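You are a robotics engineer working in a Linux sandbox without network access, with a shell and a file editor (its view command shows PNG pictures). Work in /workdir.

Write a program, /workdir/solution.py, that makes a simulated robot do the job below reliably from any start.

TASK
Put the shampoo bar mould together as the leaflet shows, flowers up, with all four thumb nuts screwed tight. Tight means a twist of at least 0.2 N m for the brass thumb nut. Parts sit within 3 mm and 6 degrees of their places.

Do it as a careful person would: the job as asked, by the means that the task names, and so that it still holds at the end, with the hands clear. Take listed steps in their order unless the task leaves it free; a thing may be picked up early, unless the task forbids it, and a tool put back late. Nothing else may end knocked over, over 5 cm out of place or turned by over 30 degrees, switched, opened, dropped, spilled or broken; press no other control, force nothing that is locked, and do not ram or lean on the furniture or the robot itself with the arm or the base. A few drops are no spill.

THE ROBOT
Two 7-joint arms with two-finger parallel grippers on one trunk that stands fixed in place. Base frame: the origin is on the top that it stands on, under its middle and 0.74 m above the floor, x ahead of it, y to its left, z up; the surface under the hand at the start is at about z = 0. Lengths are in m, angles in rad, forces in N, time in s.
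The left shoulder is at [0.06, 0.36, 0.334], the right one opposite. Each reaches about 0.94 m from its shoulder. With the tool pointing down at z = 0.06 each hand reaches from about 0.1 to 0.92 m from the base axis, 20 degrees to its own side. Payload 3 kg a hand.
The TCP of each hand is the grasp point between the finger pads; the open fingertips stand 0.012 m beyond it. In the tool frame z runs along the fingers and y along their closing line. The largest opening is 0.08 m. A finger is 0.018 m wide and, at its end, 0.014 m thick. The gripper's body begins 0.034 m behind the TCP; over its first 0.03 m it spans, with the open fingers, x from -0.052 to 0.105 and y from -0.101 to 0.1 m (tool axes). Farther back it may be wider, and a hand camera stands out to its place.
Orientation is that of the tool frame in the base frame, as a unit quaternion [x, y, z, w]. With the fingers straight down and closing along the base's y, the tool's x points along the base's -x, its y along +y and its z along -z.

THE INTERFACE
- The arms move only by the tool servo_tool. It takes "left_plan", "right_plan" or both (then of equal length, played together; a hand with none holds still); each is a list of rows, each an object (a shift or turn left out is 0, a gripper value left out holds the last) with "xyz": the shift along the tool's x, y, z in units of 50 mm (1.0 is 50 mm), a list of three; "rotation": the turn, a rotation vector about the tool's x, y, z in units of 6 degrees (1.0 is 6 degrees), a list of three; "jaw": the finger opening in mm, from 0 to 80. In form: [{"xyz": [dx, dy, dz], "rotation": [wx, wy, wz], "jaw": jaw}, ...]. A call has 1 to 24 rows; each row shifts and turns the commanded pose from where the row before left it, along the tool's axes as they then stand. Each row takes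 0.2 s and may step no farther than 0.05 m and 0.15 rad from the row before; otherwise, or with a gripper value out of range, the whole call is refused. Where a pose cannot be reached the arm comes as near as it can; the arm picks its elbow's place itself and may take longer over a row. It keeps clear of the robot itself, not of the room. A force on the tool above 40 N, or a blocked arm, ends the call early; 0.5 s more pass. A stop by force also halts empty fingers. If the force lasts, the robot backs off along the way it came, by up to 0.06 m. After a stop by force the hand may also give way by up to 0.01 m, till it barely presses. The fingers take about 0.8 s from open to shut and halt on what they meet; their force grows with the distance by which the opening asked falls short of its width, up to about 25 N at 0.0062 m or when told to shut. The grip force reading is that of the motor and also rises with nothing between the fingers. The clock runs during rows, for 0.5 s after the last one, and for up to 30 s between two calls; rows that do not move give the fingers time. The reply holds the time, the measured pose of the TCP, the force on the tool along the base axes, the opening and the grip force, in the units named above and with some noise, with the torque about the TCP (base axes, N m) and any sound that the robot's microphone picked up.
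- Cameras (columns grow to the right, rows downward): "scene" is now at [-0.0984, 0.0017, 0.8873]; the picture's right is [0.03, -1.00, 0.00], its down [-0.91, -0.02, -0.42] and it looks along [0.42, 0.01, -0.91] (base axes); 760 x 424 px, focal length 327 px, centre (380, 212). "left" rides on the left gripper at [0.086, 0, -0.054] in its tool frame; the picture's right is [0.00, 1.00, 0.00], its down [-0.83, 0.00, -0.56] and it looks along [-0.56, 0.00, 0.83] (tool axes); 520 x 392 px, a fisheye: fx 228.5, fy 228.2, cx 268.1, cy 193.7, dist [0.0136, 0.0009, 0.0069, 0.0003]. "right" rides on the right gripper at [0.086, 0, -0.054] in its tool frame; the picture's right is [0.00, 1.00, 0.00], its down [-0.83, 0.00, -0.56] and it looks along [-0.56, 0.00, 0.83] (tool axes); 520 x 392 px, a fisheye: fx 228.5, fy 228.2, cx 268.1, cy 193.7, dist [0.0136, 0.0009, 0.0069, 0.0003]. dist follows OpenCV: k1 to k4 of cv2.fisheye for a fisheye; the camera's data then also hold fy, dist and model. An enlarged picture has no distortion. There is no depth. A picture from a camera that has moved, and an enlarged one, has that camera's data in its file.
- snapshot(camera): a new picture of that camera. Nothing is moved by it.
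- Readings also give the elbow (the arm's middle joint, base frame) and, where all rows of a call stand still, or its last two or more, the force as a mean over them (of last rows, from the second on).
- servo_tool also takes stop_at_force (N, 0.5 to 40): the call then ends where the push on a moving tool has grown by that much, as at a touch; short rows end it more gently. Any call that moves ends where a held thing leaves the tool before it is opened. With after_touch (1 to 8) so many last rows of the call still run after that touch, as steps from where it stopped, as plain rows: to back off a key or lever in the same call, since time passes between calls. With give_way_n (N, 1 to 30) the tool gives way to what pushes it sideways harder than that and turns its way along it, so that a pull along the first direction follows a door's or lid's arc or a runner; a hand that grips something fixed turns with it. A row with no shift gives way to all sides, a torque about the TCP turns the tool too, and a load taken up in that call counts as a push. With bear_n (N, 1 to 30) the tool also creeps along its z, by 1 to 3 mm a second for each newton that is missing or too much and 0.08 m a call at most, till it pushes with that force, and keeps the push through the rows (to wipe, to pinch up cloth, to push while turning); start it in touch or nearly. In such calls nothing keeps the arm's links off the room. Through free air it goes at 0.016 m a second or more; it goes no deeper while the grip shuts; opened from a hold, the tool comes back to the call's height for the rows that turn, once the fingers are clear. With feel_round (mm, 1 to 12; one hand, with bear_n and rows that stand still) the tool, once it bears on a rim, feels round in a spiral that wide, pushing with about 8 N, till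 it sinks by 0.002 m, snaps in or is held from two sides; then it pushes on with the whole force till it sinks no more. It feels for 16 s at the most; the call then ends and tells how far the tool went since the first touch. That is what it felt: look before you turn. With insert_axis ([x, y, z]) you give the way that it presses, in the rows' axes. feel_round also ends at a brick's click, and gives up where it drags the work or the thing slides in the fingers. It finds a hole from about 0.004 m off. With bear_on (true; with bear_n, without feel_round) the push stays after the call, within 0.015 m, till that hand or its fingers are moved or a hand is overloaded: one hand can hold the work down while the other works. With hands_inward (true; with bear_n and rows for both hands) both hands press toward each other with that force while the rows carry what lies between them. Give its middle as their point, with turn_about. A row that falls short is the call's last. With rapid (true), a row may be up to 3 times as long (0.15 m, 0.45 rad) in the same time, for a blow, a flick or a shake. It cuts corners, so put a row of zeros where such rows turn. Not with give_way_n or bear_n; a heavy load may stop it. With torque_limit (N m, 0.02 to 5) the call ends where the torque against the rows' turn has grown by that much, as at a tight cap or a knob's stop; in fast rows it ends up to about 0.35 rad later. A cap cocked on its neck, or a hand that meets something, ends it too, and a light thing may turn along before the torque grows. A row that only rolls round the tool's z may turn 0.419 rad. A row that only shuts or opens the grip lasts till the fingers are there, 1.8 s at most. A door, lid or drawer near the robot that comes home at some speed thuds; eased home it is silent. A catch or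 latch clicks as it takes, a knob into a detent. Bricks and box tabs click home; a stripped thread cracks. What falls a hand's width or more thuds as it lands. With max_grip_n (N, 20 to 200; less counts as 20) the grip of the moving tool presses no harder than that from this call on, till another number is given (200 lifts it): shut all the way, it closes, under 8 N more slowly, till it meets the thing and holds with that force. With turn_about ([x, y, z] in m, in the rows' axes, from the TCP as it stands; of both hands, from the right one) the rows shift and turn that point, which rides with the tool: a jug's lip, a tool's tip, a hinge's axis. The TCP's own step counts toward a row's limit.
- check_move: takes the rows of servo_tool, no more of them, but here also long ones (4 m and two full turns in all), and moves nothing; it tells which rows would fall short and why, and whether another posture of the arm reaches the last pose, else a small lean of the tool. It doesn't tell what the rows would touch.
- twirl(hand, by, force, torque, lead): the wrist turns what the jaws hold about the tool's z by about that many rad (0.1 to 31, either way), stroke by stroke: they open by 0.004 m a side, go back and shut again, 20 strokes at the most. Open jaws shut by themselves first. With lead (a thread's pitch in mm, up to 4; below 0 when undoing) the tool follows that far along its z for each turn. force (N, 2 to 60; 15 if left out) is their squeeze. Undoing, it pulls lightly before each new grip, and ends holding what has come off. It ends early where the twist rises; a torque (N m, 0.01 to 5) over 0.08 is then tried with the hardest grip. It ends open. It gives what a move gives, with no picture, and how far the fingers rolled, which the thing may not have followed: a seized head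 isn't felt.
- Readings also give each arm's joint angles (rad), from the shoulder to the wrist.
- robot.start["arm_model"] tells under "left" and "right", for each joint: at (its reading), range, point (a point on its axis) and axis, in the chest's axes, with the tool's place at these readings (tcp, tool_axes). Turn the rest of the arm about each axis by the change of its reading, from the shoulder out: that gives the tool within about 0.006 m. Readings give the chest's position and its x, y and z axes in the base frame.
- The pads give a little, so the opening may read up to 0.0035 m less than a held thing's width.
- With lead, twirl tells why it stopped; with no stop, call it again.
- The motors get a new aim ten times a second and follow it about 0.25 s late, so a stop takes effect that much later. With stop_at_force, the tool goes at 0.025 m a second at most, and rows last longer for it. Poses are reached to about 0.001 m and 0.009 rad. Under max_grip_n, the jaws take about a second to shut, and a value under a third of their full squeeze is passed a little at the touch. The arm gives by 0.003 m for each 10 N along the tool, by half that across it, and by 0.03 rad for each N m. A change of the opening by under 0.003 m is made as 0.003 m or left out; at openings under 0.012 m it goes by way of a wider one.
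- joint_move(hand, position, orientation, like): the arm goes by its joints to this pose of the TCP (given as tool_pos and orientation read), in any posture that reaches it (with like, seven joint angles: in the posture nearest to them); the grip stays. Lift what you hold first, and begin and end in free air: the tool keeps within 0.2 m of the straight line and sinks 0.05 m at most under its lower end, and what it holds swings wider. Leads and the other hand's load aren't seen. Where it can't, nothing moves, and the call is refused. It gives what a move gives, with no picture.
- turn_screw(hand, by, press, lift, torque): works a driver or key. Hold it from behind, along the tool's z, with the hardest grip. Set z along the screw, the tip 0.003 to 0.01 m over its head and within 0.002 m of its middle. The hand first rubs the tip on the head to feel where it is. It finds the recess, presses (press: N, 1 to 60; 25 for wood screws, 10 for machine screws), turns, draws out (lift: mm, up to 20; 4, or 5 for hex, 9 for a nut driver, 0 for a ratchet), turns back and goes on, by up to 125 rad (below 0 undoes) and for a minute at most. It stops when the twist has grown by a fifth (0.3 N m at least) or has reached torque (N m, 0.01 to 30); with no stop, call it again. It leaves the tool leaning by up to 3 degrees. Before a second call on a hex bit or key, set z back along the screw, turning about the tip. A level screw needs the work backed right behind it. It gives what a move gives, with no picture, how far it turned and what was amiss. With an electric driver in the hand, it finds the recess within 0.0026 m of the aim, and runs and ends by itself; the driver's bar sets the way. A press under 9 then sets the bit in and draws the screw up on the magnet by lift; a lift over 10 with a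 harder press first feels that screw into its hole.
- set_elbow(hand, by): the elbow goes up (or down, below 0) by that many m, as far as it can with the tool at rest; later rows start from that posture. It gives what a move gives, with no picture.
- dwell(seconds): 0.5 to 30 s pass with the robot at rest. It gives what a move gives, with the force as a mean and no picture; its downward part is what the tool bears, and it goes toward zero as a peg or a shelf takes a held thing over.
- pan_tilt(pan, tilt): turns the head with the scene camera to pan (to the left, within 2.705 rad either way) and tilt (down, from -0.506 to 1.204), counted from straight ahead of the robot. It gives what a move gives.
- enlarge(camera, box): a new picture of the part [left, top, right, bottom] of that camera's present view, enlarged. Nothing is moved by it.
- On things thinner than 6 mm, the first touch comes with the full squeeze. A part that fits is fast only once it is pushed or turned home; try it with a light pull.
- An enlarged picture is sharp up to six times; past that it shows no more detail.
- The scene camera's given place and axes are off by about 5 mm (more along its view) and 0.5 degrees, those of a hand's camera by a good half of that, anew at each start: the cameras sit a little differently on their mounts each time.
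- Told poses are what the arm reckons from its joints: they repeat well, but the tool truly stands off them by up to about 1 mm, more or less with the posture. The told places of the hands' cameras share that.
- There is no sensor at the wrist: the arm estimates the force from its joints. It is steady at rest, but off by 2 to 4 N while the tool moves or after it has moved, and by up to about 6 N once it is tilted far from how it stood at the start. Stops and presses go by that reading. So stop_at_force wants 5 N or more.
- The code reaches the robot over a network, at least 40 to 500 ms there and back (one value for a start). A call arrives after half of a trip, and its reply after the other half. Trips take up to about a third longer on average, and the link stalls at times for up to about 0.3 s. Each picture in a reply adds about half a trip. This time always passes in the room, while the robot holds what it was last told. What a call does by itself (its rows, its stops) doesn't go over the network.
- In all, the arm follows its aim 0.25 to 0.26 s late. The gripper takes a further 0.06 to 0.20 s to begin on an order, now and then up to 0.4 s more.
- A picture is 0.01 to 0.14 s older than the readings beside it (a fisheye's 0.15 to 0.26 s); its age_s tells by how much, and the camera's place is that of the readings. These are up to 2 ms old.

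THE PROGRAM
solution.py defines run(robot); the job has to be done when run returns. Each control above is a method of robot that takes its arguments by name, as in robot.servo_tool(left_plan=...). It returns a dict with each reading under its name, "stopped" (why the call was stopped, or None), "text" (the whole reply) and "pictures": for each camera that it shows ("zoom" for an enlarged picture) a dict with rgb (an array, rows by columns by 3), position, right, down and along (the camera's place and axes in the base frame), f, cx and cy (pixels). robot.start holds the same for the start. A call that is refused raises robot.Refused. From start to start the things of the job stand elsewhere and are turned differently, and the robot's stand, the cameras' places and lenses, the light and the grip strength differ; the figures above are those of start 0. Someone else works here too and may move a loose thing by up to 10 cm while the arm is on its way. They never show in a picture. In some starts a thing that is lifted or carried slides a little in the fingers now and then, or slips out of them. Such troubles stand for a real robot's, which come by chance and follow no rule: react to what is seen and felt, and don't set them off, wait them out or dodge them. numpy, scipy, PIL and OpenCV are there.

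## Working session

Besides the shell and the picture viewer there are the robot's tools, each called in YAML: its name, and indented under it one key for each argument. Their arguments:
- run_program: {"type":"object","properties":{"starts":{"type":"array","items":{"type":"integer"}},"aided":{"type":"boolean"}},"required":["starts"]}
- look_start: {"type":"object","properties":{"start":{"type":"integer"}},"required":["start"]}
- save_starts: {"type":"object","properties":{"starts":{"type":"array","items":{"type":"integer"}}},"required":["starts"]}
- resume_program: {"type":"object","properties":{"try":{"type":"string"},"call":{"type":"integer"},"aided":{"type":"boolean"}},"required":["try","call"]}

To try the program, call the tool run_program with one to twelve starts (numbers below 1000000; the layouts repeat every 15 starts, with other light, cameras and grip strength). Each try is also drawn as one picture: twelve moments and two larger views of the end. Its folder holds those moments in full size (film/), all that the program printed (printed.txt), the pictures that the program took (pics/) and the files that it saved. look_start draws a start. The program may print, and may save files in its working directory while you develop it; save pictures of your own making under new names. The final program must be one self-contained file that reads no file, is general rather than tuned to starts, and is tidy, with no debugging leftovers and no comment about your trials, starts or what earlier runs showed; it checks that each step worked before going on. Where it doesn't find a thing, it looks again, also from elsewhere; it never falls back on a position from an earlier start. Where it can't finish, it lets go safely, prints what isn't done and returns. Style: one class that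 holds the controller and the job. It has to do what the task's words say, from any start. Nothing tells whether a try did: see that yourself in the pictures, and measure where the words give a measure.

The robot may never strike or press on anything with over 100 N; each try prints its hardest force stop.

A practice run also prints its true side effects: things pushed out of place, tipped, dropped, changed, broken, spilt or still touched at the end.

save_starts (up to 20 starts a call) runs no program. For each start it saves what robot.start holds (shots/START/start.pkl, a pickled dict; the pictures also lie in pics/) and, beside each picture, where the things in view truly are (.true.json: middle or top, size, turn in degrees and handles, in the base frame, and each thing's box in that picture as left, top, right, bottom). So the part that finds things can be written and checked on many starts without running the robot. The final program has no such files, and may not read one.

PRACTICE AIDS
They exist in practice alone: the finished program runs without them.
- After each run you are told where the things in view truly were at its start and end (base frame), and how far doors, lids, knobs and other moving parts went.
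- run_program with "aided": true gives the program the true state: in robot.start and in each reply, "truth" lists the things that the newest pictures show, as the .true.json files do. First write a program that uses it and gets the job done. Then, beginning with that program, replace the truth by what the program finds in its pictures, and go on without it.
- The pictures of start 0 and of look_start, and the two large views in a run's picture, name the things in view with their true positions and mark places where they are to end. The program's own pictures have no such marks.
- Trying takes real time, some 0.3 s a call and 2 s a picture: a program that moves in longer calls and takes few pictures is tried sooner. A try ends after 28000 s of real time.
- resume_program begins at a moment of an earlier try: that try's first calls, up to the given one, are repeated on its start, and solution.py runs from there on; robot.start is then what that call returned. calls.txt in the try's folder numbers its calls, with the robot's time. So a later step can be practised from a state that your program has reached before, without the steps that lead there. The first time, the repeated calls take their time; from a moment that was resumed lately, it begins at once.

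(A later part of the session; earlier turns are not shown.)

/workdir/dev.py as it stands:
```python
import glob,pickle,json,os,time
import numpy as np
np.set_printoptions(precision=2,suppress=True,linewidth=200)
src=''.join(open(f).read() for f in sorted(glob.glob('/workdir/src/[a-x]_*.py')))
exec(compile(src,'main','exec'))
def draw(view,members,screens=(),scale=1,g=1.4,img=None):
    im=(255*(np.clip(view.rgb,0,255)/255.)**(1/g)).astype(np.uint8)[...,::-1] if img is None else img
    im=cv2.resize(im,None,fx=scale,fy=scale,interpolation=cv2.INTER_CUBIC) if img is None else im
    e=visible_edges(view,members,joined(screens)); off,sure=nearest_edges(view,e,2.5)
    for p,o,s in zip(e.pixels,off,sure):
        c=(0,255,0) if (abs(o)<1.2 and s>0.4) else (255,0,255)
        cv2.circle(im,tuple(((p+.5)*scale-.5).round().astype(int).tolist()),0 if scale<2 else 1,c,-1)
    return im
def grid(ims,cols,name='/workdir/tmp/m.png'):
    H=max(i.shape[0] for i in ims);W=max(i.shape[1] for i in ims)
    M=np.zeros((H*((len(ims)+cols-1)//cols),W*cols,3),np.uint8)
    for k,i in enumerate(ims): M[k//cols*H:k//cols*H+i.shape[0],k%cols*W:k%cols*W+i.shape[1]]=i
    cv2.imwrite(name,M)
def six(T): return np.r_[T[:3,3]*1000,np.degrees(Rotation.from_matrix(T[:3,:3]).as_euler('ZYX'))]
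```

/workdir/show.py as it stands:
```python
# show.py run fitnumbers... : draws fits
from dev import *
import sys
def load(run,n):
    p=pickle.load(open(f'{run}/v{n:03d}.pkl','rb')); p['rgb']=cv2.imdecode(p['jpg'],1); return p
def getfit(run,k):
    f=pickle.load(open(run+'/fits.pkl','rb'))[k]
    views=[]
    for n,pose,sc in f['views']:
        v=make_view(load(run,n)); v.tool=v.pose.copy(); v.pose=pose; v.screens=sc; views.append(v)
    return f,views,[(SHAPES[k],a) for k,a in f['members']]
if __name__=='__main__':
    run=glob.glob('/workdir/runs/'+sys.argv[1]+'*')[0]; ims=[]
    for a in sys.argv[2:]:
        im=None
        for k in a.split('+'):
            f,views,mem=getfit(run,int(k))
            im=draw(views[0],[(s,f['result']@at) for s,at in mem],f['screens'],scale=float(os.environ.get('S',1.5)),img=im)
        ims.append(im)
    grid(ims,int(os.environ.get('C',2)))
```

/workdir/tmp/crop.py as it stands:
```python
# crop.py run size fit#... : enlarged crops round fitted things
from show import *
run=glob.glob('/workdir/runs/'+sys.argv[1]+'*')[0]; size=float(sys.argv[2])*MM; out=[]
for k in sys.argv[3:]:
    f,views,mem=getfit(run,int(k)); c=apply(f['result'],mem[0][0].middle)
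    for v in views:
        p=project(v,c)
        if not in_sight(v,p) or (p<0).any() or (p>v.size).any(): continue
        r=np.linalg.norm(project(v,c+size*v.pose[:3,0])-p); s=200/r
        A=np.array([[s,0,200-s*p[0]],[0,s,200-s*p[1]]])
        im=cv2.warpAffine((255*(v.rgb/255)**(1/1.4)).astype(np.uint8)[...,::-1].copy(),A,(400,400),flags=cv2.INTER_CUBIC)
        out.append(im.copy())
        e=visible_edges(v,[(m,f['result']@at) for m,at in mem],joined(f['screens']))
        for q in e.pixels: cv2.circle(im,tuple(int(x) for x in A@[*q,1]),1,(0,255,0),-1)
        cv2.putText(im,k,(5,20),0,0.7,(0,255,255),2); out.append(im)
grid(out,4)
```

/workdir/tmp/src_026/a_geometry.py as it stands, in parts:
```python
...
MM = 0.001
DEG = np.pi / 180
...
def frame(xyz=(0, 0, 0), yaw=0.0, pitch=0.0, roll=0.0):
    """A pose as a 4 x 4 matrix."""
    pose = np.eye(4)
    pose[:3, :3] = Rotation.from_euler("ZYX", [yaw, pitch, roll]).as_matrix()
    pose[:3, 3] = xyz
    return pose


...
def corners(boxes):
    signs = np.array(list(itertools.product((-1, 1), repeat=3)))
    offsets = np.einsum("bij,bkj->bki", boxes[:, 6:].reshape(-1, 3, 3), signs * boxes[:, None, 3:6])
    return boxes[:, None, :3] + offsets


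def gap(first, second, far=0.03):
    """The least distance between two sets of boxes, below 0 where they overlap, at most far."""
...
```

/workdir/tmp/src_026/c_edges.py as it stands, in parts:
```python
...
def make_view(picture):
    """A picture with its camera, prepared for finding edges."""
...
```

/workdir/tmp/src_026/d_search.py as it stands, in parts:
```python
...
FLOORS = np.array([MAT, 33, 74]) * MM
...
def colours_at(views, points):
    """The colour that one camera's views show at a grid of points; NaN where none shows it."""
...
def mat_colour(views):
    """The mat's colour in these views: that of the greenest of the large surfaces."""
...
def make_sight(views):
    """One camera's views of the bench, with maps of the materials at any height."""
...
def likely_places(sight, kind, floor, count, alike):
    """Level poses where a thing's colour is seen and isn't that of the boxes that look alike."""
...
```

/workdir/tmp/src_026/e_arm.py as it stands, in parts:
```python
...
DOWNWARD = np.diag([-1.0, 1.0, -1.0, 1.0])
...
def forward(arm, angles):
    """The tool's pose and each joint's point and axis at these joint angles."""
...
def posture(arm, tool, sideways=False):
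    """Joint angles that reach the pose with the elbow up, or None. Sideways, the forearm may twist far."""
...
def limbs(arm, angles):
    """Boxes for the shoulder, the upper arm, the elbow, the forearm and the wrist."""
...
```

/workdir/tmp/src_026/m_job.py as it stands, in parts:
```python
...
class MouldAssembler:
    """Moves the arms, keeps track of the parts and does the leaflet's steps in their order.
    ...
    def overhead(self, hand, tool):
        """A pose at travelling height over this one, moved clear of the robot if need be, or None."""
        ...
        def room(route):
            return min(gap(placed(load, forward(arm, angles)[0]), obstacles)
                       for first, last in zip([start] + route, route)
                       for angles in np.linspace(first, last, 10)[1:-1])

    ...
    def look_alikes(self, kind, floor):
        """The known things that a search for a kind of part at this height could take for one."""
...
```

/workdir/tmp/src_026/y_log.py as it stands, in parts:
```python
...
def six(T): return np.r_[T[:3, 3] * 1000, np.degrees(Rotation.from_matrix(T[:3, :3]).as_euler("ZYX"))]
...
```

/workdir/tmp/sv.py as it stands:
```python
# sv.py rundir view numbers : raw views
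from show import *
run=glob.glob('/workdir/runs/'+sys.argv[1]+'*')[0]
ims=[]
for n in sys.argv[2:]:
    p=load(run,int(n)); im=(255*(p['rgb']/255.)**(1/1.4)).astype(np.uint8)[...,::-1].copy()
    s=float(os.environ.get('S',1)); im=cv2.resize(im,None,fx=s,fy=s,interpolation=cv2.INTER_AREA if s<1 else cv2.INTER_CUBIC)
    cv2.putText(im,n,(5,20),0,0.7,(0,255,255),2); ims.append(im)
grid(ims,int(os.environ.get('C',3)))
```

View /workdir/tmp/m.png

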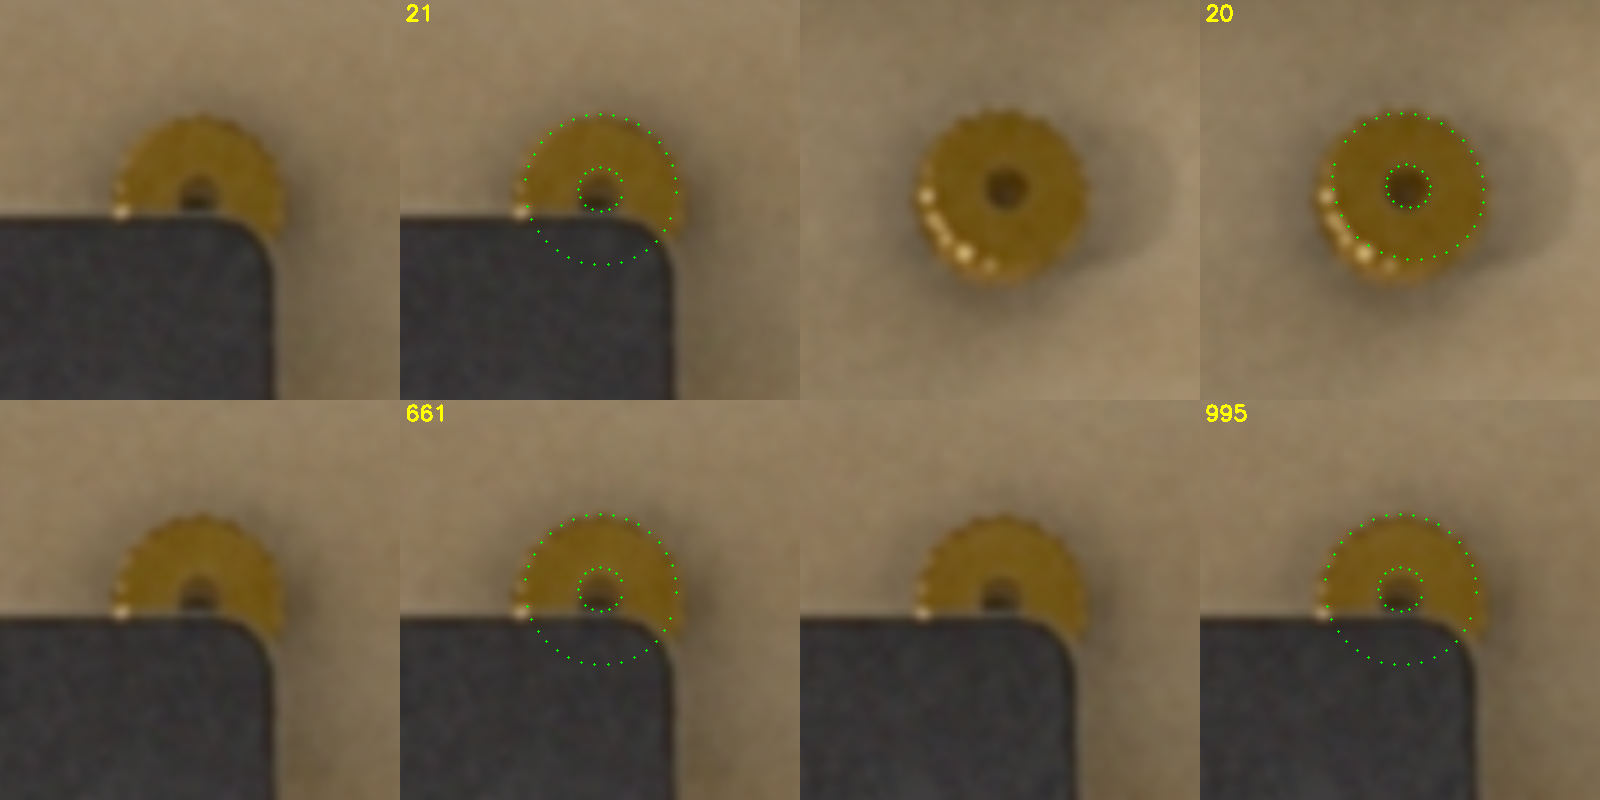

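```bash
cd /workdir && export PYTHONPATH=$PYTHONPATH:.:tmp OMP_NUM_THREADS=1 && S=0.5 C=4 python tmp/sv.py 026_start166 11 12 13 14 15 16 17 18 && grep -v "fit#" runs/026_start166/log.txt | sed -n 12,26p | cut -c1-120
```

```text
  22 37.0s joint r [ 533.8 -385.6  598.5    2.4    4.4    8.8] w 80.1 F [ 1.4 -0.3  0.9] T [0.09, 0.08, -0.16]  
  28 53.4s joint r [270.4  -0.1 249.6 179.9  -0.1  -0.2] w 80.1 F [0.7 0.9 0.3] T [-0.38, 0.11, -0.04]  
  29 54.3s servo r [270.4   0.  249.7 179.9  -0.1  -0.2] w 80.1 F [1.  1.  0.5] T [-0.37, 0.12, -0.03]  
  32 62.7s joint r [ 534.2 -387.6  598.7    2.2    4.5    8.9] w 80.1 F [1.8 0.2 0.3] T [-0.32, 0.46, -0.05]  
  33 66.3s joint l [ 269.8    0.   250.2 -180.     0.1    0.2] w 80.1 F [-1.1  1.4  2.4] T [0.0, -0.1, -0.04]  
  34 67.3s servo l [ 270.1    0.1  250.1 -179.9   -0.     0.2] w 80.1 F [-1.1  1.4  2.3] T [-0.01, -0.1, -0.06]  
  37 75.5s joint l [533.1 387.  598.1  -2.6   4.4  -9.1] w 80.1 F [-0.8 -0.2  0.5] T [0.07, -0.02, -0.06]  
  38 77.8s joint r [329.5  -0.1 299.7 104.5  -0.1  -0.2] w 80.1 F [ 1.2  0.5 -0.1] T [-0.02, 0.15, -0.03]  
  39 80.2s joint r [ 420.6 -370.3  365.2  100.1   -0.3   -0. ] w 80.1 F [0.5 1.3 1.8] T [-0.19, 0.0, -0.09]  
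  40 81.1s servo r [ 420.6 -370.2  365.2  100.1   -0.2   -0. ] w 80.1 F [0.7 1.4 1.8] T [-0.2, 0.01, -0.08]  
  45 87.8s joint r [329.9   0.3 300.1 103.5   0.4  -0. ] w 80.1 F [0.7 1.1 0.2] T [-0.44, -0.07, 0.13]  
  46 90.3s joint r [ 533.1 -387.3  597.8    2.4    4.6    8.8] w 80.1 F [0.2 0.2 0.9] T [-0.22, 0.04, -0.12]  
  47 93.6s joint l [ 420.3  370.5  365.2 -100.    -0.1    0.2] w 80.1 F [-0.4  1.9  0.7] T [-0.17, -0.11, 0.23]  
  48 94.5s servo l [ 420.2  370.5  365.  -100.    -0.1    0.1] w 80.1 F [-0.7  1.8  0.8] T [-0.19, -0.14, 0.23]  
SURVEY missing ['thumb nut']
```

View /workdir/tmp/m.png

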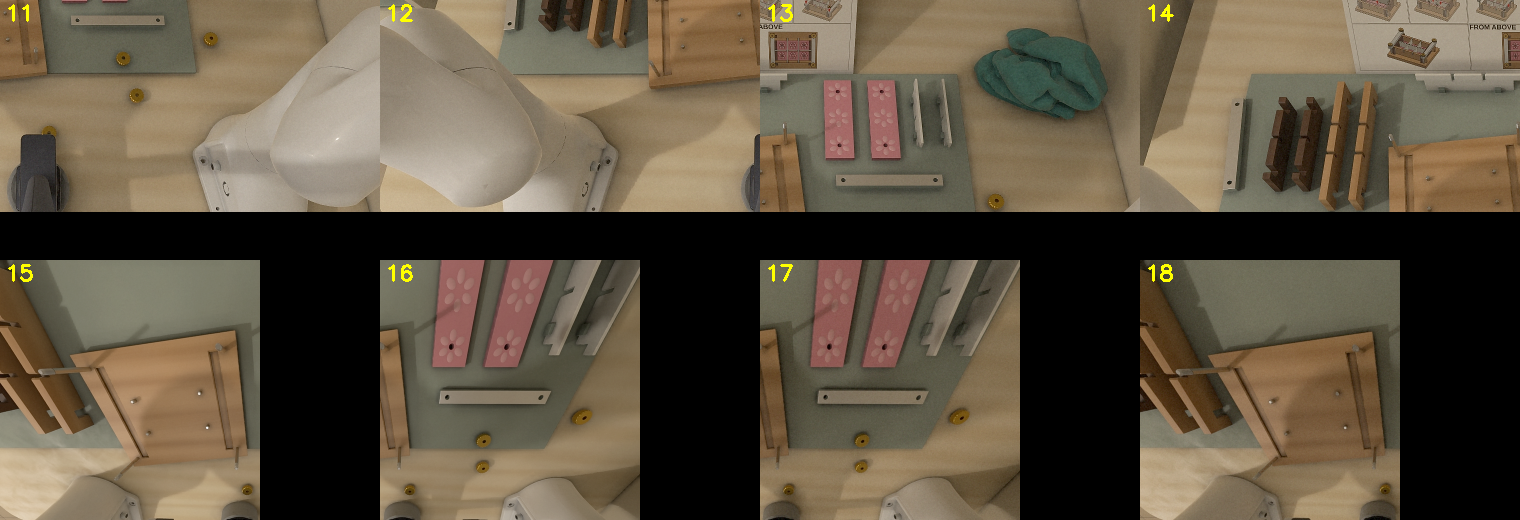

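```bash
cd /workdir && export PYTHONPATH=$PYTHONPATH:.:tmp OMP_NUM_THREADS=1 && ls runs/026_start166/state* | head -2; grep "fit#" runs/026_start166/log.txt | grep " v15,16 \| v17,18 " | cut -c1-150 | head -8; cat > tmp/t2.py <<'E'
from show import *
run='/workdir/runs/026_start166'
st=pickle.load(open('shots/0/start.pkl','rb'))
job=MouldAssembler(Record(start=st))
vars(job).update(pickle.load(open(sorted(glob.glob(run+'/state*'))[0],'rb')))
fits=pickle.load(open(run+'/fits.pkl','rb')); poses={n:(p,s) for f in fits for n,p,s in f['views']}
ims=[]
for ns in ((15,16),(17,18)):
    views=[make_view(load(run,n)) for n in ns]
    for v,n in zip(views,ns):
        if n in poses: v.pose,v.screens=poses[n]
    s=make_sight(views); print(mat_colour(views))
    pts=np.array([[[0.097,-0.019+d,0.014] for d in (-0.008,-0.006,0.006,0.008)],[[0.164,-0.176+d,0.014] for d in (-0.008,-0.006,0.006,0.008)]])
    print((colours_at(views,pts)-mat_colour(views)).round(2).tolist())
    print([six(p)[:2] for p in likely_places(s,'thumb nut',FLOORS[0],12,job.look_alikes('thumb nut',FLOORS[0]))])
    for c in (s.chart(0.021)['brass'],1-s.chart(FLOORS[0])['mat']-s.chart(FLOORS[0])['table']):
        ims.append(cv2.cvtColor(cv2.resize((255*c[:220,130:430]).clip(0,255).astype(np.uint8)[::-1,::-1],None,fx=2,fy=2),cv2.COLOR_GRAY2RGB))
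grid(ims,2)
E
python tmp/t2.py
```

```text
runs/026_start166/state052.pkl
runs/026_start166/state072.pkl
    fit#96 v15,16 find_part thumb nut [364.  298.    8.2   0.    0.    0. ] d [0. 0. 0. 0. 0. 0.] sup 0.00 sure 0.00 n 0 truth-est [-267.  -317.    -8
    fit#97 v15,16 find_part thumb nut [363.9 291.6  49.6  -0.1  -0.2 -40.6] d [-0.1  3.1  0.2 -0.1  0.  -0.1] sup 0.16 sure 0.02 n 5 truth-est [-266.9
    fit#98 v15,16 find_part thumb nut [324.  298.    8.2   0.    0.    0. ] d [0. 0. 0. 0. 0. 0.] sup 0.00 sure 0.00 n 0 truth-est [-227.  -317.    -8
    fit#99 v15,16 find_part thumb nut [324.1 281.1  48.9   0.3  -0.3 -40.4] d [ 0.1 -7.4 -0.4  0.1 -0.1  0.3] sup 0.19 sure 0.10 n 19 truth-est [-227.
    fit#100 v15,16 find_part thumb nut [358.  338.    8.2   0.    0.    0. ] d [0. 0. 0. 0. 0. 0.] sup 0.00 sure 0.00 n 0 truth-est [-261.  -357.    -
    fit#101 v15,16 find_part thumb nut [358.  333.5  50.3   0.   -0.1 -40.5] d [0. 0. 0. 0. 0. 0.] sup 0.00 sure 0.00 n 0 truth-est [-261.  -357.   -4
    fit#102 v15,16 find_part thumb nut [358.  328.5  53.6   0.   -0.1 -40.5] d [0. 0. 0. 0. 0. 0.] sup 0.00 sure 0.00 n 0 truth-est [-261. -352.  -52.
    fit#103 v15,16 find_part thumb nut [382.  298.    8.2   0.    0.    0. ] d [0. 0. 0. 0. 0. 0.] sup 0.00 sure 0.00 n 0 truth-est [-285.  -317.    -
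[ 0.01 -0.23  4.31]
[[[0.38999998569488525, -1.4500000476837158, -0.5], [0.3799999952316284, -1.4199999570846558, -0.5400000214576721], [0.3499999940395355, -1.090000033378601, -0.5899999737739563], [0.3700000047683716, -1.350000023841858, -0.6000000238418579]], [[0.3499999940395355, -1.1699999570846558, -0.07999999821186066], [0.36000001430511475, -1.2200000286102295, -0.07000000029802322], [0.3400000035762787, -1.1100000143051147, -0.07000000029802322], [0.36000001430511475, -1.2699999809265137, -0.07999999821186066]]]
[array([364., 298.]), array([324., 298.]), array([358., 338.]), array([382., 298.]), array([104., -18.]), array([322., 350.]), array([296., 350.]), array([300., 298.]), array([344., 338.]), array([302., 336.]), array([324., 336.]), array([396., 298.])]
[ 0.03 -0.27  4.2 ]
[[[0.38999998569488525, -1.350000023841858, -0.5600000023841858], [0.3700000047683716, -1.2799999713897705, -0.550000011920929], [0.38999998569488525, -1.1100000143051147, -0.6499999761581421], [0.4099999964237213, -1.4299999475479126, -0.6600000262260437]], [[0.3799999952316284, -1.2400000095367432, -0.05999999865889549], [0.3700000047683716, -1.1799999475479126, -0.05999999865889549], [0.3700000047683716, -1.3200000524520874, -0.07000000029802322], [0.3700000047683716, -1.3700000047683716, -0.05999999865889549]]]
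[array([362., 298.]), array([104., -18.]), array([322., 298.]), array([380., 298.]), array([322., 348.]), array([266., 296.]), array([298., 348.]), array([300., 298.]), array([266., 348.]), array([326., 280.]), array([356., 338.]), array([286., 298.])]
```

View /workdir/tmp/m.png

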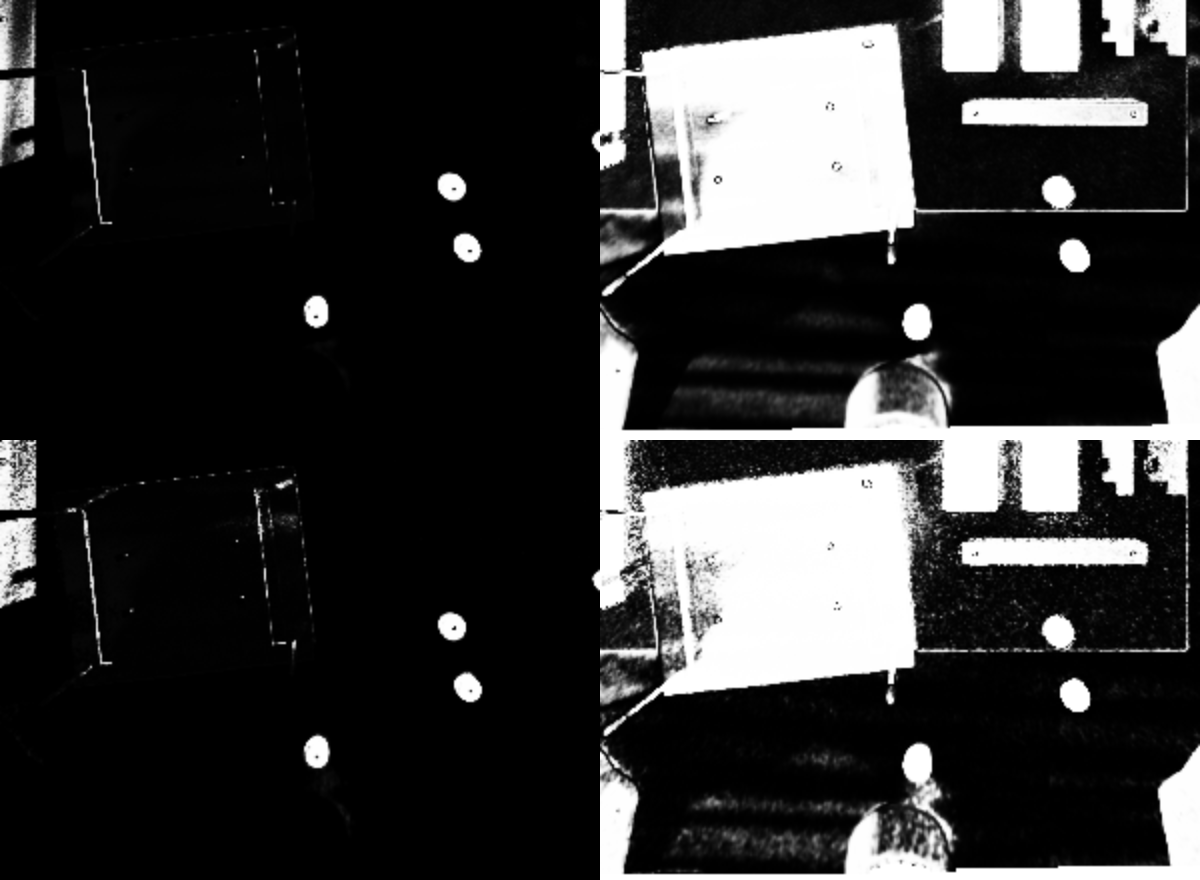

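```bash
cd /workdir && export PYTHONPATH=$PYTHONPATH:.:tmp OMP_NUM_THREADS=1 && L=runs/026_start166/log.txt; grep "fit#" $L | grep " v15,16 \| v17,18 " | grep "nut \[ *\(9\|10\)[0-9]\." | cut -c1-190 | head -8;  python tmp/crop.py 026_start166 30 $(grep "fit#" $L | grep " v15,16 \| v17,18 " | grep "nut \[ *\(9\|10\)[0-9]\." | awk '!s[$2]++' | sed 's/.*fit#\([0-9]*\).*/\1/')
```

```text
Traceback (most recent call last):
  File "/workdir/tmp/crop.py", line 16, in <module>
    grid(out,4)
    ~~~~^^^^^^^
  File "/workdir/dev.py", line 15, in grid
    H=max(i.shape[0] for i in ims);W=max(i.shape[1] for i in ims)
ValueError: max() iterable argument is empty
```

View /workdir/tmp/m.png

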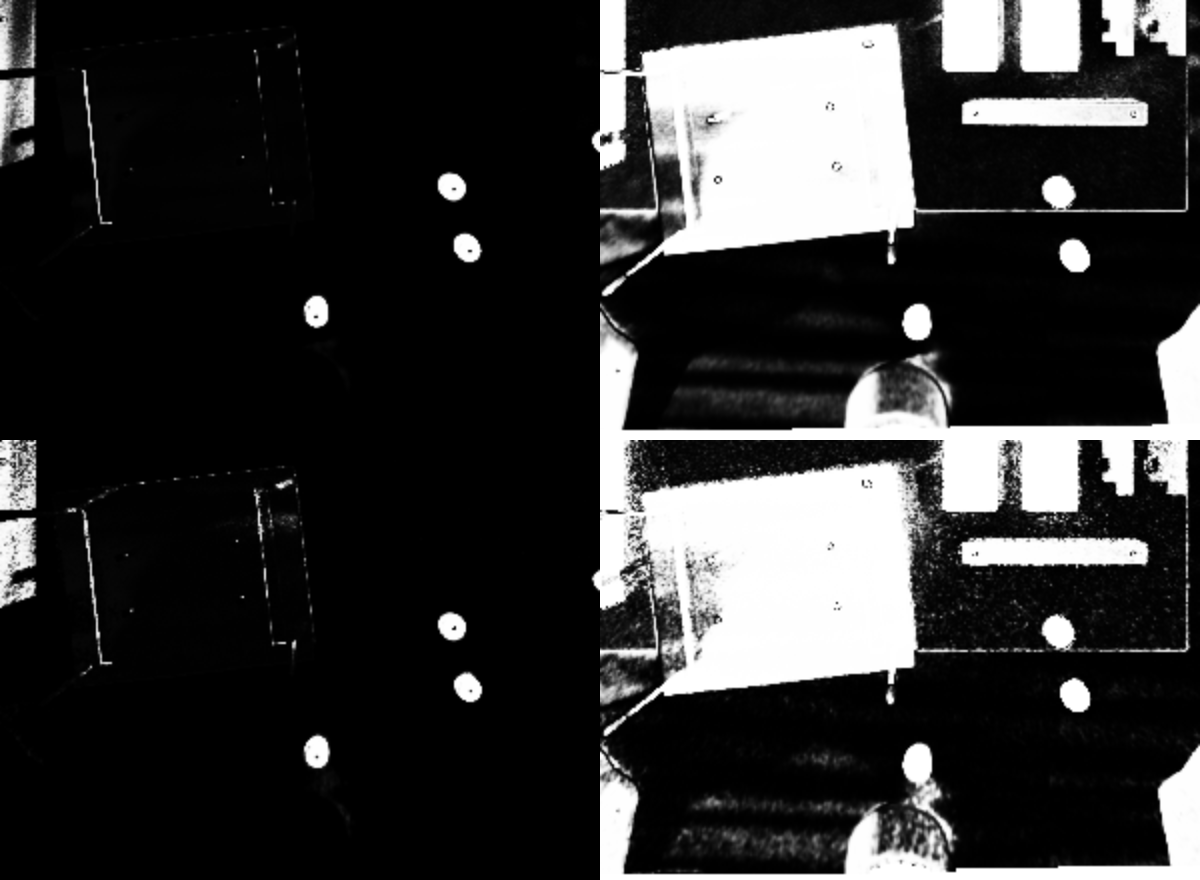

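```bash
cd /workdir && L=runs/026_start166/log.txt; grep "fit#" $L | grep " v15,16 \| v17,18 " | grep "nut \[ *[0-9][0-9]\.\|nut \[ *1[0-9][0-9]\." | cut -c1-190 | head; grep "fit#" $L | grep " v15,16 " | sed -n 8,12p | cut -c1-150
```

```text
    fit#105 v15,16 find_part thumb nut [110.1 -19.6  -0.    0.   -0.   -0. ] d [ 6.1 -1.6 -0.  -0.  -0.   0. ] sup 0.61 sure 0.53 n 50 truth-est [-13.1   0.6   0. ] yaw -63.0 tilt 0
    fit#173 v17,18 find_part thumb nut [110.4 -20.4  -0.    0.    0.   -0. ] d [ 6.4 -2.4 -0.  -0.   0.   0. ] sup 0.47 sure 0.41 n 50 truth-est [-13.4   1.4   0. ] yaw -63.0 tilt 0
    fit#103 v15,16 find_part thumb nut [382.  298.    8.2   0.    0.    0. ] d [0. 0. 0. 0. 0. 0.] sup 0.00 sure 0.00 n 0 truth-est [-285.  -317.    -
    fit#104 v15,16 find_part thumb nut [382.  288.5  49.5   0.   -0.2 -40.5] d [0. 0. 0. 0. 0. 0.] sup 0.00 sure 0.00 n 0 truth-est [-285.  -312.   -4
    fit#105 v15,16 find_part thumb nut [110.1 -19.6  -0.    0.   -0.   -0. ] d [ 6.1 -1.6 -0.  -0.  -0.   0. ] sup 0.61 sure 0.53 n 50 truth-est [-13.
    fit#106 v15,16 find_part thumb nut [322.  350.    8.2   0.    0.    0. ] d [0. 0. 0. 0. 0. 0.] sup 0.00 sure 0.00 n 0 truth-est [-225.  -369.    -
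    fit#107 v15,16 find_part thumb nut [296.  350.    8.2   0.    0.    0. ] d [0. 0. 0. 0. 0. 0.] sup 0.00 sure 0.00 n 0 truth-est [-199.  -369.    -
```

```bash
cd /workdir && export PYTHONPATH=$PYTHONPATH:.:tmp OMP_NUM_THREADS=1 && python tmp/crop.py 026_start166 30 105 173
```

```text
(no output)
```

View /workdir/tmp/m.png

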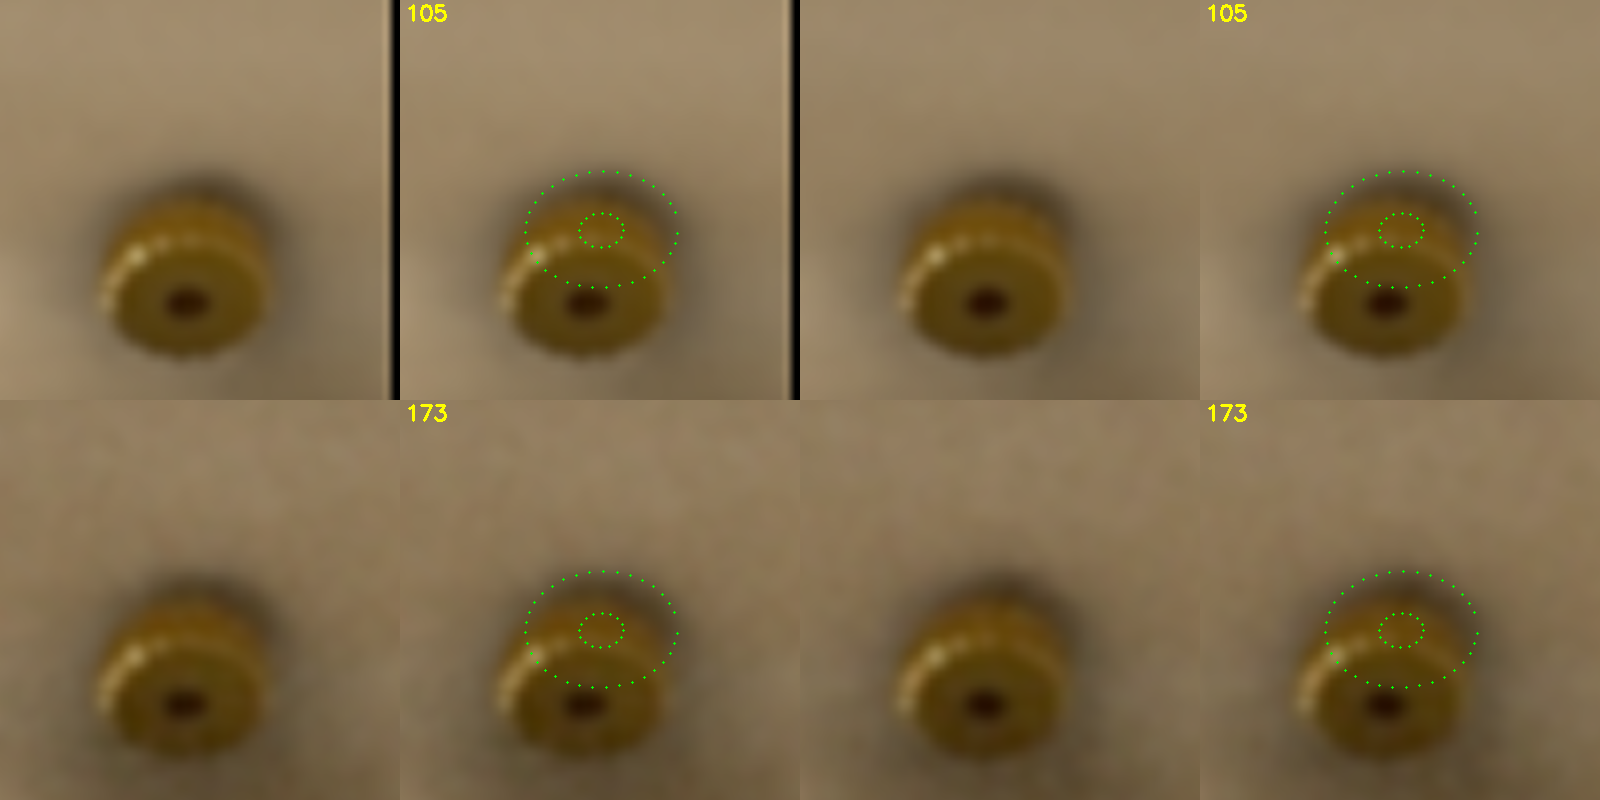

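```bash
cd /workdir && export PYTHONPATH=$PYTHONPATH:.:tmp OMP_NUM_THREADS=1 && L=runs/026_start173/log.txt; grep -v "fit#" $L | grep -n -A3 "SURVEY" | tail -8 | cut -c1-190; grep -v "fit#" $L | grep "REFUSED\|TAKE thumb" | cut -c1-250; echo; L=runs/026_start177/log.txt; grep -v "fit#" $L | sed -n '/^  46[0-9] /,$p' | grep -v "joint r \[ *5\|joint l \[ *5" | cut -c1-230 | head -70
```

```text
492-MISHAP no thumb nut is found that can be taken [([0.257, -0.092, 0.095], 85.0, 0), ([0.26, 0.108, 0.093], -18.0, 0), ([0.199, -0.378, 0.009], -9.0, 15), ([0.412, 0.106, 0.093], 91.0, 0)]
493:SURVEY missing []
494-      thumb nut [ 201.6 -377.3    4.8   -0.1  -26.9   -0.1] truth-est [ 0.6 -0.7 -2. ] yaw -8.9 tilt 15
495-MISHAP no thumb nut is found that can be taken [([0.257, -0.092, 0.095], 85.0, 0), ([0.26, 0.108, 0.093], -18.0, 0), ([0.199, -0.378, 0.009], -9.0, 15), ([0.412, 0.106, 0.093], 91.0, 0)]
496:SURVEY missing []
497-      thumb nut [ 201.6 -377.3    4.7   -0.1  -26.9   -0.1] truth-est [ 0.6 -0.8 -2. ] yaw -8.9 tilt 15
498-MISHAP no thumb nut is found that can be taken [([0.257, -0.092, 0.095], 85.0, 0), ([0.26, 0.108, 0.093], -18.0, 0), ([0.199, -0.378, 0.009], -9.0, 15), ([0.412, 0.106, 0.093], 91.0, 0)]
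499-DONE fill thumb nut fitted 14 call 561 t 818 real 108 s
TAKE thumb nut [ 218.1 -239.8    8.2   -0.    -0.    -0. ] left grip [   0.     0.    14.5 -105.     0.     0. ] roll 0 cost 1.5 open 40/40 drop 0.0 goal [256.8 110.6  86.   90.2  -0.    0.1]
TAKE thumb nut [ 249.2 -288.8    8.3   -0.    -0.    -0.1] left grip [  0.    0.   14.5 180.    0.    0. ] roll 0 cost 3.1 open 40/40 drop 0.0 goal [410.9 108.5  86.5 179.7   0.1  -0.2]
TAKE thumb nut [ 87.6 -98.9   0.    0.   -0.   -0. ] left grip [ 0.   0.  14.5 90.   0.   0. ] roll 0 cost 4.5 open 40/40 drop 0.0 goal [258.5 -91.1  86.1 -91.1   0.    0.1]

  460 820.6s servo l [ 197.9 -239.5   80.6 -153.3   -2.7   12.3] w 48.0 F [-1.6  0.7  0.3] T [-0.07, -0.2, -0.17]  
  462 822.7s servo l [ 200.5 -242.9   46.8 -153.8   -3.6   12.3] w 39.8 F [-0.4  0.1  0.8] T [-0.05, -0.04, 0.04]  
  464 825.1s servo l [ 202.7 -247.1   21.2 -153.7   -4.5   11.7] w 39.8 F [-2.4  0.8  0. ] T [0.05, -0.25, -0.08] {'stop_at_force': 8} 
  465 826.4s servo l [ 202.6 -247.3   21.6 -153.7   -4.5   11.7] w 24.4 F [-2.7  0.6  0.5] T [0.04, -0.23, -0.08]  
  466 827.9s servo l [ 201.7 -244.5   37.  -153.7   -4.5   11.8] w 24.4 F [-1.2  1.4 -0.7] T [-0.04, -0.22, -0.09] {'stop_at_force': 15} 
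  467 829.0s servo l [ 201.5 -234.2   80.7 -153.8   -4.5   11.7] w 24.4 F [-1.9 -0.3  0.2] T [0.01, -0.27, -0.12]  
  468 830.5s servo l [ 201.  -234.2  210.6 -153.7   -4.5   11.8] w 0.0 F [-1.2  0.7  1.5] T [0.02, -0.22, -0.24]  STOP stopped in row 3 (left hand): the held thing left the tool; the commanded pose is now the measured one
      | heard: thud
MISHAP the hand was held up on its way [([0.254, 0.208, 0.093], -35.0, 0), ([0.406, 0.21, 0.093], -142.0, 0), ([0.199, -0.254, 0.009], -54.0, 16), ([0.257, 0.008, 0.095], 63.0, 0)]
  469 832.1s servo l [ 201.  -234.2  210.4 -153.7   -4.5   11.7] w 5.9 F [-1.2  0.7  1.5] T [0.01, -0.22, -0.23]  
SURVEY missing []
      thumb nut [  55.5 -161.2   -0.    -0.    -0.     0. ] truth-est [1.5 3.2 5. ] yaw -38.0 tilt 90
TAKE thumb nut [  55.5 -161.2   -0.    -0.    -0.     0. ] right grip [ 1.3  4.9 19.7 75.  25.   0. ] roll -9 cost 20.6 open 35/40 drop 0.0 goal [236.8 308.8   8.2 -44.7   0.    0. ]
  476 848.3s joint r [  98.7 -120.8  209.6   74.8   24.8    9. ] w 33.9 F [1.1 0.8 0.2] T [0.12, 0.06, -0.04]  
  477 850.0s servo r [  72.6 -135.2   73.    74.9   24.9    9. ] w 42.9 F [-0.7  0.2 -0.6] T [0.1, -0.09, -0.13]  
  479 852.0s servo r [  63.9 -146.4   41.3   74.9   24.9    9. ] w 34.8 F [-1.1 -0.3 -0.8] T [0.24, -0.1, 0.08]  
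MISHAP the thumb nut isn't where it was [([0.254, 0.208, 0.093], -35.0, 0), ([0.406, 0.21, 0.093], -142.0, 0), ([0.057, -0.158, 0.012], 142.0, 90), ([0.257, 0.008, 0.095], 63.0, 0)]
  481 855.2s servo r [  63.5 -136.7  182.2   74.5   24.9    8.9] w 34.8 F [-0.6 -0.6  1.1] T [0.2, -0.34, -0.21]  STOP stopped in row 4 (right hand): the arm was blocked (upper arm on something outside); the commanded pose is now
      | the right upper arm leant on something, up to 148 N
RECOVERY FAILED the hand was held up on its way
  482 856.3s servo r [ 117.7 -109.8  209.8   74.6   24.9    9.2] w 34.8 F [-0.4  0.4  0.1] T [0.1, -0.04, 0.06]  
  489 870.9s joint r [269.7   0.3 250.3 180.    0.   -0.2] w 34.8 F [-0.6 -0.8  0.2] T [0.39, -0.06, -0.05]  
  490 872.4s servo r [270.    0.1 250.2 179.9  -0.1  -0.2] w 79.9 F [-0.3 -0.8  0.3] T [0.37, -0.02, -0.05]  
  494 882.5s joint l [ 269.7    0.2  249.5 -179.9   -0.     0.2] w 5.9 F [-0.9  1.2  1.1] T [0.06, -0.15, -0.11]  
  495 884.0s servo l [ 270.     0.2  249.8 -179.9   -0.     0.1] w 80.1 F [-2.   0.8  0.5] T [-0.04, -0.25, -0.29]  
  499 891.9s joint r [329.4   0.7 299.8 104.4   0.2  -0.1] w 79.9 F [ 0.7  0.3 -0.2] T [0.25, 0.08, -0.09]  
  500 894.4s joint r [ 420.  -370.   365.3  100.1   -0.3   -0. ] w 79.9 F [-0.2 -0.1 -0.2] T [0.15, 0.01, -0.02]  
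  501 895.3s servo r [ 420.1 -370.1  365.3  100.1   -0.2   -0. ] w 79.9 F [-0.3  0.  -0.3] T [0.12, 0.01, -0.02]  
  506 903.8s joint r [329.7   0.5 299.5 103.6  -0.    0.2] w 79.9 F [ 1.1 -0.1  0.4] T [0.21, -0.04, -0.08]  
  508 909.5s joint l [419.9 369.7 365.  -99.8  -0.1   0.2] w 80.1 F [-0.4  0.   0.2] T [-0.01, -0.16, -0.12]  
  509 910.4s servo l [420.1 369.6 365.  -99.7  -0.1   0.2] w 80.1 F [-0.5  0.   0.1] T [-0.02, -0.17, -0.11]  
SURVEY missing ['thumb nut']
MISHAP no thumb nut is found that can be taken [([0.254, 0.208, 0.093], -35.0, 0), ([0.406, 0.21, 0.093], -142.0, 0), ([0.057, -0.158, 0.012], 142.0, 90), ([0.257, 0.008, 0.095], 63.0, 0)]
  520 932.4s joint r [269.8   0.1 249.6 179.8   0.2   0.1] w 79.9 F [ 0.5 -0.7  1. ] T [0.25, 0.01, 0.05]  
  521 933.3s servo r [270.1   0.1 249.7 179.7   0.1   0.1] w 79.9 F [ 0.5 -0.5  1.4] T [0.23, 0.01, 0.06]  
  525 942.5s joint l [ 270.1    0.1  250.2 -179.9    0.     0. ] w 80.1 F [-1.  1.  1.] T [0.04, -0.3, -0.16]  
  526 943.4s servo l [ 270.2    0.1  250.2 -179.9    0.     0. ] w 80.1 F [-0.9  0.9  0.9] T [0.05, -0.27, -0.18]  
  530 951.2s joint r [329.5   0.2 300.1 104.4   0.2  -0.1] w 79.9 F [0.5 0.1 1.4] T [0.23, 0.02, 0.01]  
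  531 953.6s joint r [ 419.7 -370.   365.1  100.1   -0.2   -0.1] w 79.9 F [-0.4  0.1  1. ] T [0.08, -0.07, -0.1]  
  532 954.5s servo r [ 419.8 -370.   365.1  100.2   -0.1   -0.1] w 79.9 F [-0.3  0.3  1. ] T [0.07, -0.06, -0.09]  
  537 963.8s joint r [329.7   0.1 301.2 103.5   0.2   0. ] w 79.9 F [-0.6 -0.3 -0.4] T [0.2, -0.26, -0.03]  
  539 970.3s joint l [ 420.   370.   364.8 -100.    -0.2    0.1] w 80.1 F [-1.7  0.6  1. ] T [-0.05, -0.32, -0.15]  
  540 971.2s servo l [420.1 369.9 364.9 -99.9  -0.2   0. ] w 80.1 F [-1.6  0.5  1. ] T [-0.06, -0.29, -0.13]  
SURVEY missing ['thumb nut']
MISHAP no thumb nut is found that can be taken [([0.254, 0.208, 0.093], -35.0, 0), ([0.406, 0.21, 0.093], -142.0, 0), ([0.057, -0.158, 0.012], 142.0, 90), ([0.257, 0.008, 0.095], 63.0, 0)]
  551 994.0s joint r [ 270.4    0.   250.1 -180.     0.1    0.2] w 79.9 F [-0.6  0.6  0.9] T [0.16, -0.25, 0.0]  
  552 994.9s servo r [ 270.4    0.   250.1 -180.     0.1    0.2] w 79.9 F [-0.7  0.5  0.9] T [0.17, -0.22, 0.0]  
SURVEY missing []
      thumb nut [  60.9 -155.9   -0.    -0.     0.     0. ] truth-est [-3.9 -2.1  5. ] yaw -38.0 tilt 90
TAKE thumb nut [  60.9 -155.9   -0.    -0.     0.     0. ] right grip [ 6.   3.4 20.  30.  35.   0. ] roll 0 cost 14.2 open 40/40 drop 0.0 goal [236.8 308.8   8.2   0.3   0.    0. ]
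  555 1005.7s joint r [  96.7 -135.3  210.3   30.1   35.1    0.2] w 79.9 F [ 0.3 -0.1 -1. ] T [0.25, 0.05, -0.11]  
  556 1007.5s servo r [  97.4 -135.5   68.7   30.1   35.    -0.1] w 47.7 F [-0.4  0.7  0.2] T [0.16, -0.12, -0.01]  
TAKE thumb nut [  56.9 -162.2   -0.    -0.     0.     0. ] right grip [ 0.   5.1 22.2 90.  25.   0. ] roll -9 cost 19.4 open 40/40 drop 0.0 goal [236.8 308.8   8.2 -44.7   0.    0. ]
  558 1014.8s servo r [  96.7 -135.5  210.8   30.1   34.7    0.1] w 47.7 F [0.4 0.1 1.2] T [0.17, -0.18, -0.24]  
  559 1016.5s joint r [  66.7 -132.2  209.9   90.5   25.3    9. ] w 47.7 F [ 0.8 -0.7 -0.2] T [0.29, -0.08, -0.18]  
  560 1018.2s servo r [  66.9 -132.4   75.7   90.2   25.1    9.1] w 47.7 F [ 0.5 -0.2 -0.4] T [0.16, 0.02, -0.07]  
  562 1020.2s servo r [  61.6 -147.1   44.8   90.2   25.1    9.1] w 39.8 F [-0.6  0.7 -0.3] T [0.05, -0.03, -0.03]  
  564 1022.4s servo r [  57.5 -157.1   22.4   90.2   25.2    9. ] w 39.8 F [ 1.3 -0.5 -0.3] T [0.15, 0.12, -0.04] {'stop_at_force': 8} 
  565 1023.8s servo r [  57.5 -157.1   22.5   90.2   25.1    9.1] w 25.3 F [ 1.3 -0.6 -0.2] T [0.13, 0.13, -0.03]  
  566 1025.3s servo r [  60.7 -150.8   35.5   90.2   25.1    9.1] w 25.3 F [ 1.1 -0.6 -2.1] T [0.08, 0.13, -0.24] {'stop_at_force': 15} 
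  567 1026.6s servo r [  67.4 -132.6   77.1   90.1   25.1    9. ] w 25.3 F [0.  0.2 0.2] T [0.19, -0.12, -0.19]  
  568 1027.9s servo r [  67.  -131.8  210.    90.1   25.1    9. ] w 25.3 F [-0.1 -0.6 -1.9] T [0.16, -0.09, -0.21]  
  569 1029.7s joint r [330.9  -0.2 300.1  46.8   0.2   0.1] w 25.3 F [ 0.1  0.6 -0.3] T [-0.08, -0.05, -0.03]  
  570 1032.3s joint r [257.1 254.5 210.   45.6  25.   -0. ] w 25.3 F [-0.2  0.3  0. ] T [0.3, -0.15, -0.13]  
  571 1034.4s servo r [240.5 312.3  70.2  45.   25.   -0. ] w 25.3 F [ 0.8  0.5 -0.8] T [0.03, 0.03, -0.14]  
  573 1036.0s servo r [237.9 310.2  42.4  45.1  25.1   0. ] w 25.3 F [0.1 0.3 1.4] T [0.32, -0.1, -0.09]  
  574 1037.5s servo r [238.1 310.1  31.   45.1  25.1   0. ] w 25.1 F [-0.1 -1.8  3.8] T [0.38, -0.13, 0.04] {'stop_at_force': 6} 
  575 1038.6s servo r [238.1 309.9  29.4  45.   25.   -0. ] w 40.0 F [-1.1 -1.1  0.5] T [0.41, -0.21, 0.0]  
  576 1040.1s servo r [238.7 308.9  89.2  45.   25.   -0. ] w 40.0 F [ 0.6  0.7 -0.2] T [0.16, -0.09, -0.17]  
TAKE thumb nut [236.8 308.8   8.2 -44.7   0.    0. ] right grip [   0.     0.    14.5 -165.     0.     0. ] roll 0 cost 4.0 open 40/40 drop 0.0 goal [410.1  10.   86.2   1.1  -0.3   0.1]
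```

```bash
cd /workdir && export PYTHONPATH=$PYTHONPATH:.:tmp OMP_NUM_THREADS=1 && grep -l "leant" runs/*/log.txt; grep -h "leant" runs/*/log.txt | sort | uniq -c | cut -c1-200; cat runs/026_start177/printed.txt | tail -3; ls runs/026_start177 | grep -v "^v\|state"; cat > tmp/t3.py <<'E'
from show import *
run='/workdir/runs/026_start177'
st=pickle.load(open('shots/0/start.pkl','rb'))
job=MouldAssembler(Record(start=st))
vars(job).update(pickle.load(open(sorted(glob.glob(run+'/state*'))[-1],'rb')))
arm=job.arms['right']
print(arm.points[:2]*1000, arm.low, arm.high)
for p in ([72.6,-135.2,73],[63.9,-146.4,41.3],[63.5,-136.7,182.2],[63.9,-146.4,210],[98.7,-120.8,209.6],[67,-131.8,210]):
    T=frame(np.array(p)*MM,74.9*DEG,24.9*DEG,9*DEG)@DOWNWARD
    a=posture(arm,T)
    if a is None: print(p,None); continue
    _,pts,_=forward(arm,a)
    print(p,a.round(2).tolist(),'elbow',pts[3]*1000,'wrist',pts[5]*1000,'gap',gap(limbs(arm,a),job.room.fixtures,0.2)*1000,gap(limbs(arm,a),job.body['right'],0.2)*1000)
print(six(job.overhead('right',frame(np.array([63.9,-146.4,41.3])*MM,74.9*DEG,24.9*DEG,9*DEG)@DOWNWARD)@DOWNWARD))
print(corners(job.room.fixtures).min(1)*1000,corners(job.room.fixtures).max(1)*1000,six(job.room.mat.pose))
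E
python tmp/t3.py
```

```text
runs/026_start177/log.txt
      1       | the right upper arm leant on something, up to 148 N
mishap at call 630 fill thumb nut : no thumb nut is found that can be taken
Stopped, as no thumb nut is found that can be taken. Not done: fit a thumb nut; tighten a thumb nut; tighten a thumb nut
fitted 14 calls 631 views 200 time 1134.6
calls.txt
film
film.png
fits.pkl
log.txt
pics
printed.txt
solution.py
[[  60.  -360.1  334. ]
 [  60.  -360.1  334. ]] [-2.76 -1.63 -1.06  0.12 -1.26 -0.48 -3.5 ] [2.76 1.63 1.06 3.02 1.26 3.02 1.93]
[72.6, -135.2, 73] [1.35, -0.05, 0.09, 2.97, 0.35, 0.66, -0.17] elbow [  67.82 -294.42  653.82] wrist [  92.22 -131.91  297.12] gap 99.29890125416942 49.158105545581215
[63.9, -146.4, 41.3] [1.37, 0.08, 0.12, 2.98, 0.45, 0.52, -0.23] elbow [  72.42 -252.47  642.09] wrist [  78.65 -140.4   265.74] gap 97.98430039235893 47.58051055901747
[63.5, -136.7, 182.2] [1.36, -0.51, 0.06, 2.97, 0.25, 1.12, -0.03] elbow [  37.71 -440.24  649.81] wrist [  94.04 -138.27  405.12] gap 16.298190969354643 35.118620258547736
[63.9, -146.4, 210] [1.35, -0.63, 0.05, 2.96, 0.23, 1.24, -0.01] elbow [  29.24 -476.97  637.4 ] wrist [  95.8  -148.47  432.72] gap -21.029410940811676 38.17996314552044
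[98.7, -120.8, 209.6] [1.26, -0.5, 0.04, 2.87, 0.18, 1.21, -0.08] elbow [  32.64 -434.12  650.91] wrist [ 124.96 -120.66  433.07] gap 12.79854754646563 63.16216083396001
[67, -131.8, 210] [1.35, -0.57, 0.05, 2.92, 0.23, 1.22, -0.02] elbow [  33.2  -458.07  644.39] wrist [  98.63 -133.77  432.76] gap -2.3991616417608777 35.85759422559839
[  63.9 -146.4  210.    74.9   24.9    9. ]
[[ 531.25 -101.09   -1.8 ]
 [ 733.82 -688.67    0.  ]
 [-436.16  680.53    0.  ]
 [-429.02 -694.45    0.  ]
 [ 410.84 -586.76    0.  ]] [[ 686.94  324.97  261.63]
 [1171.72  913.44 1000.  ]
 [1164.93  913.44  130.  ]
 [1171.72 -531.54 1000.  ]
 [ 661.09 -305.1    50.  ]] [367.78 109.49  -0.     0.28   0.     0.  ]
```

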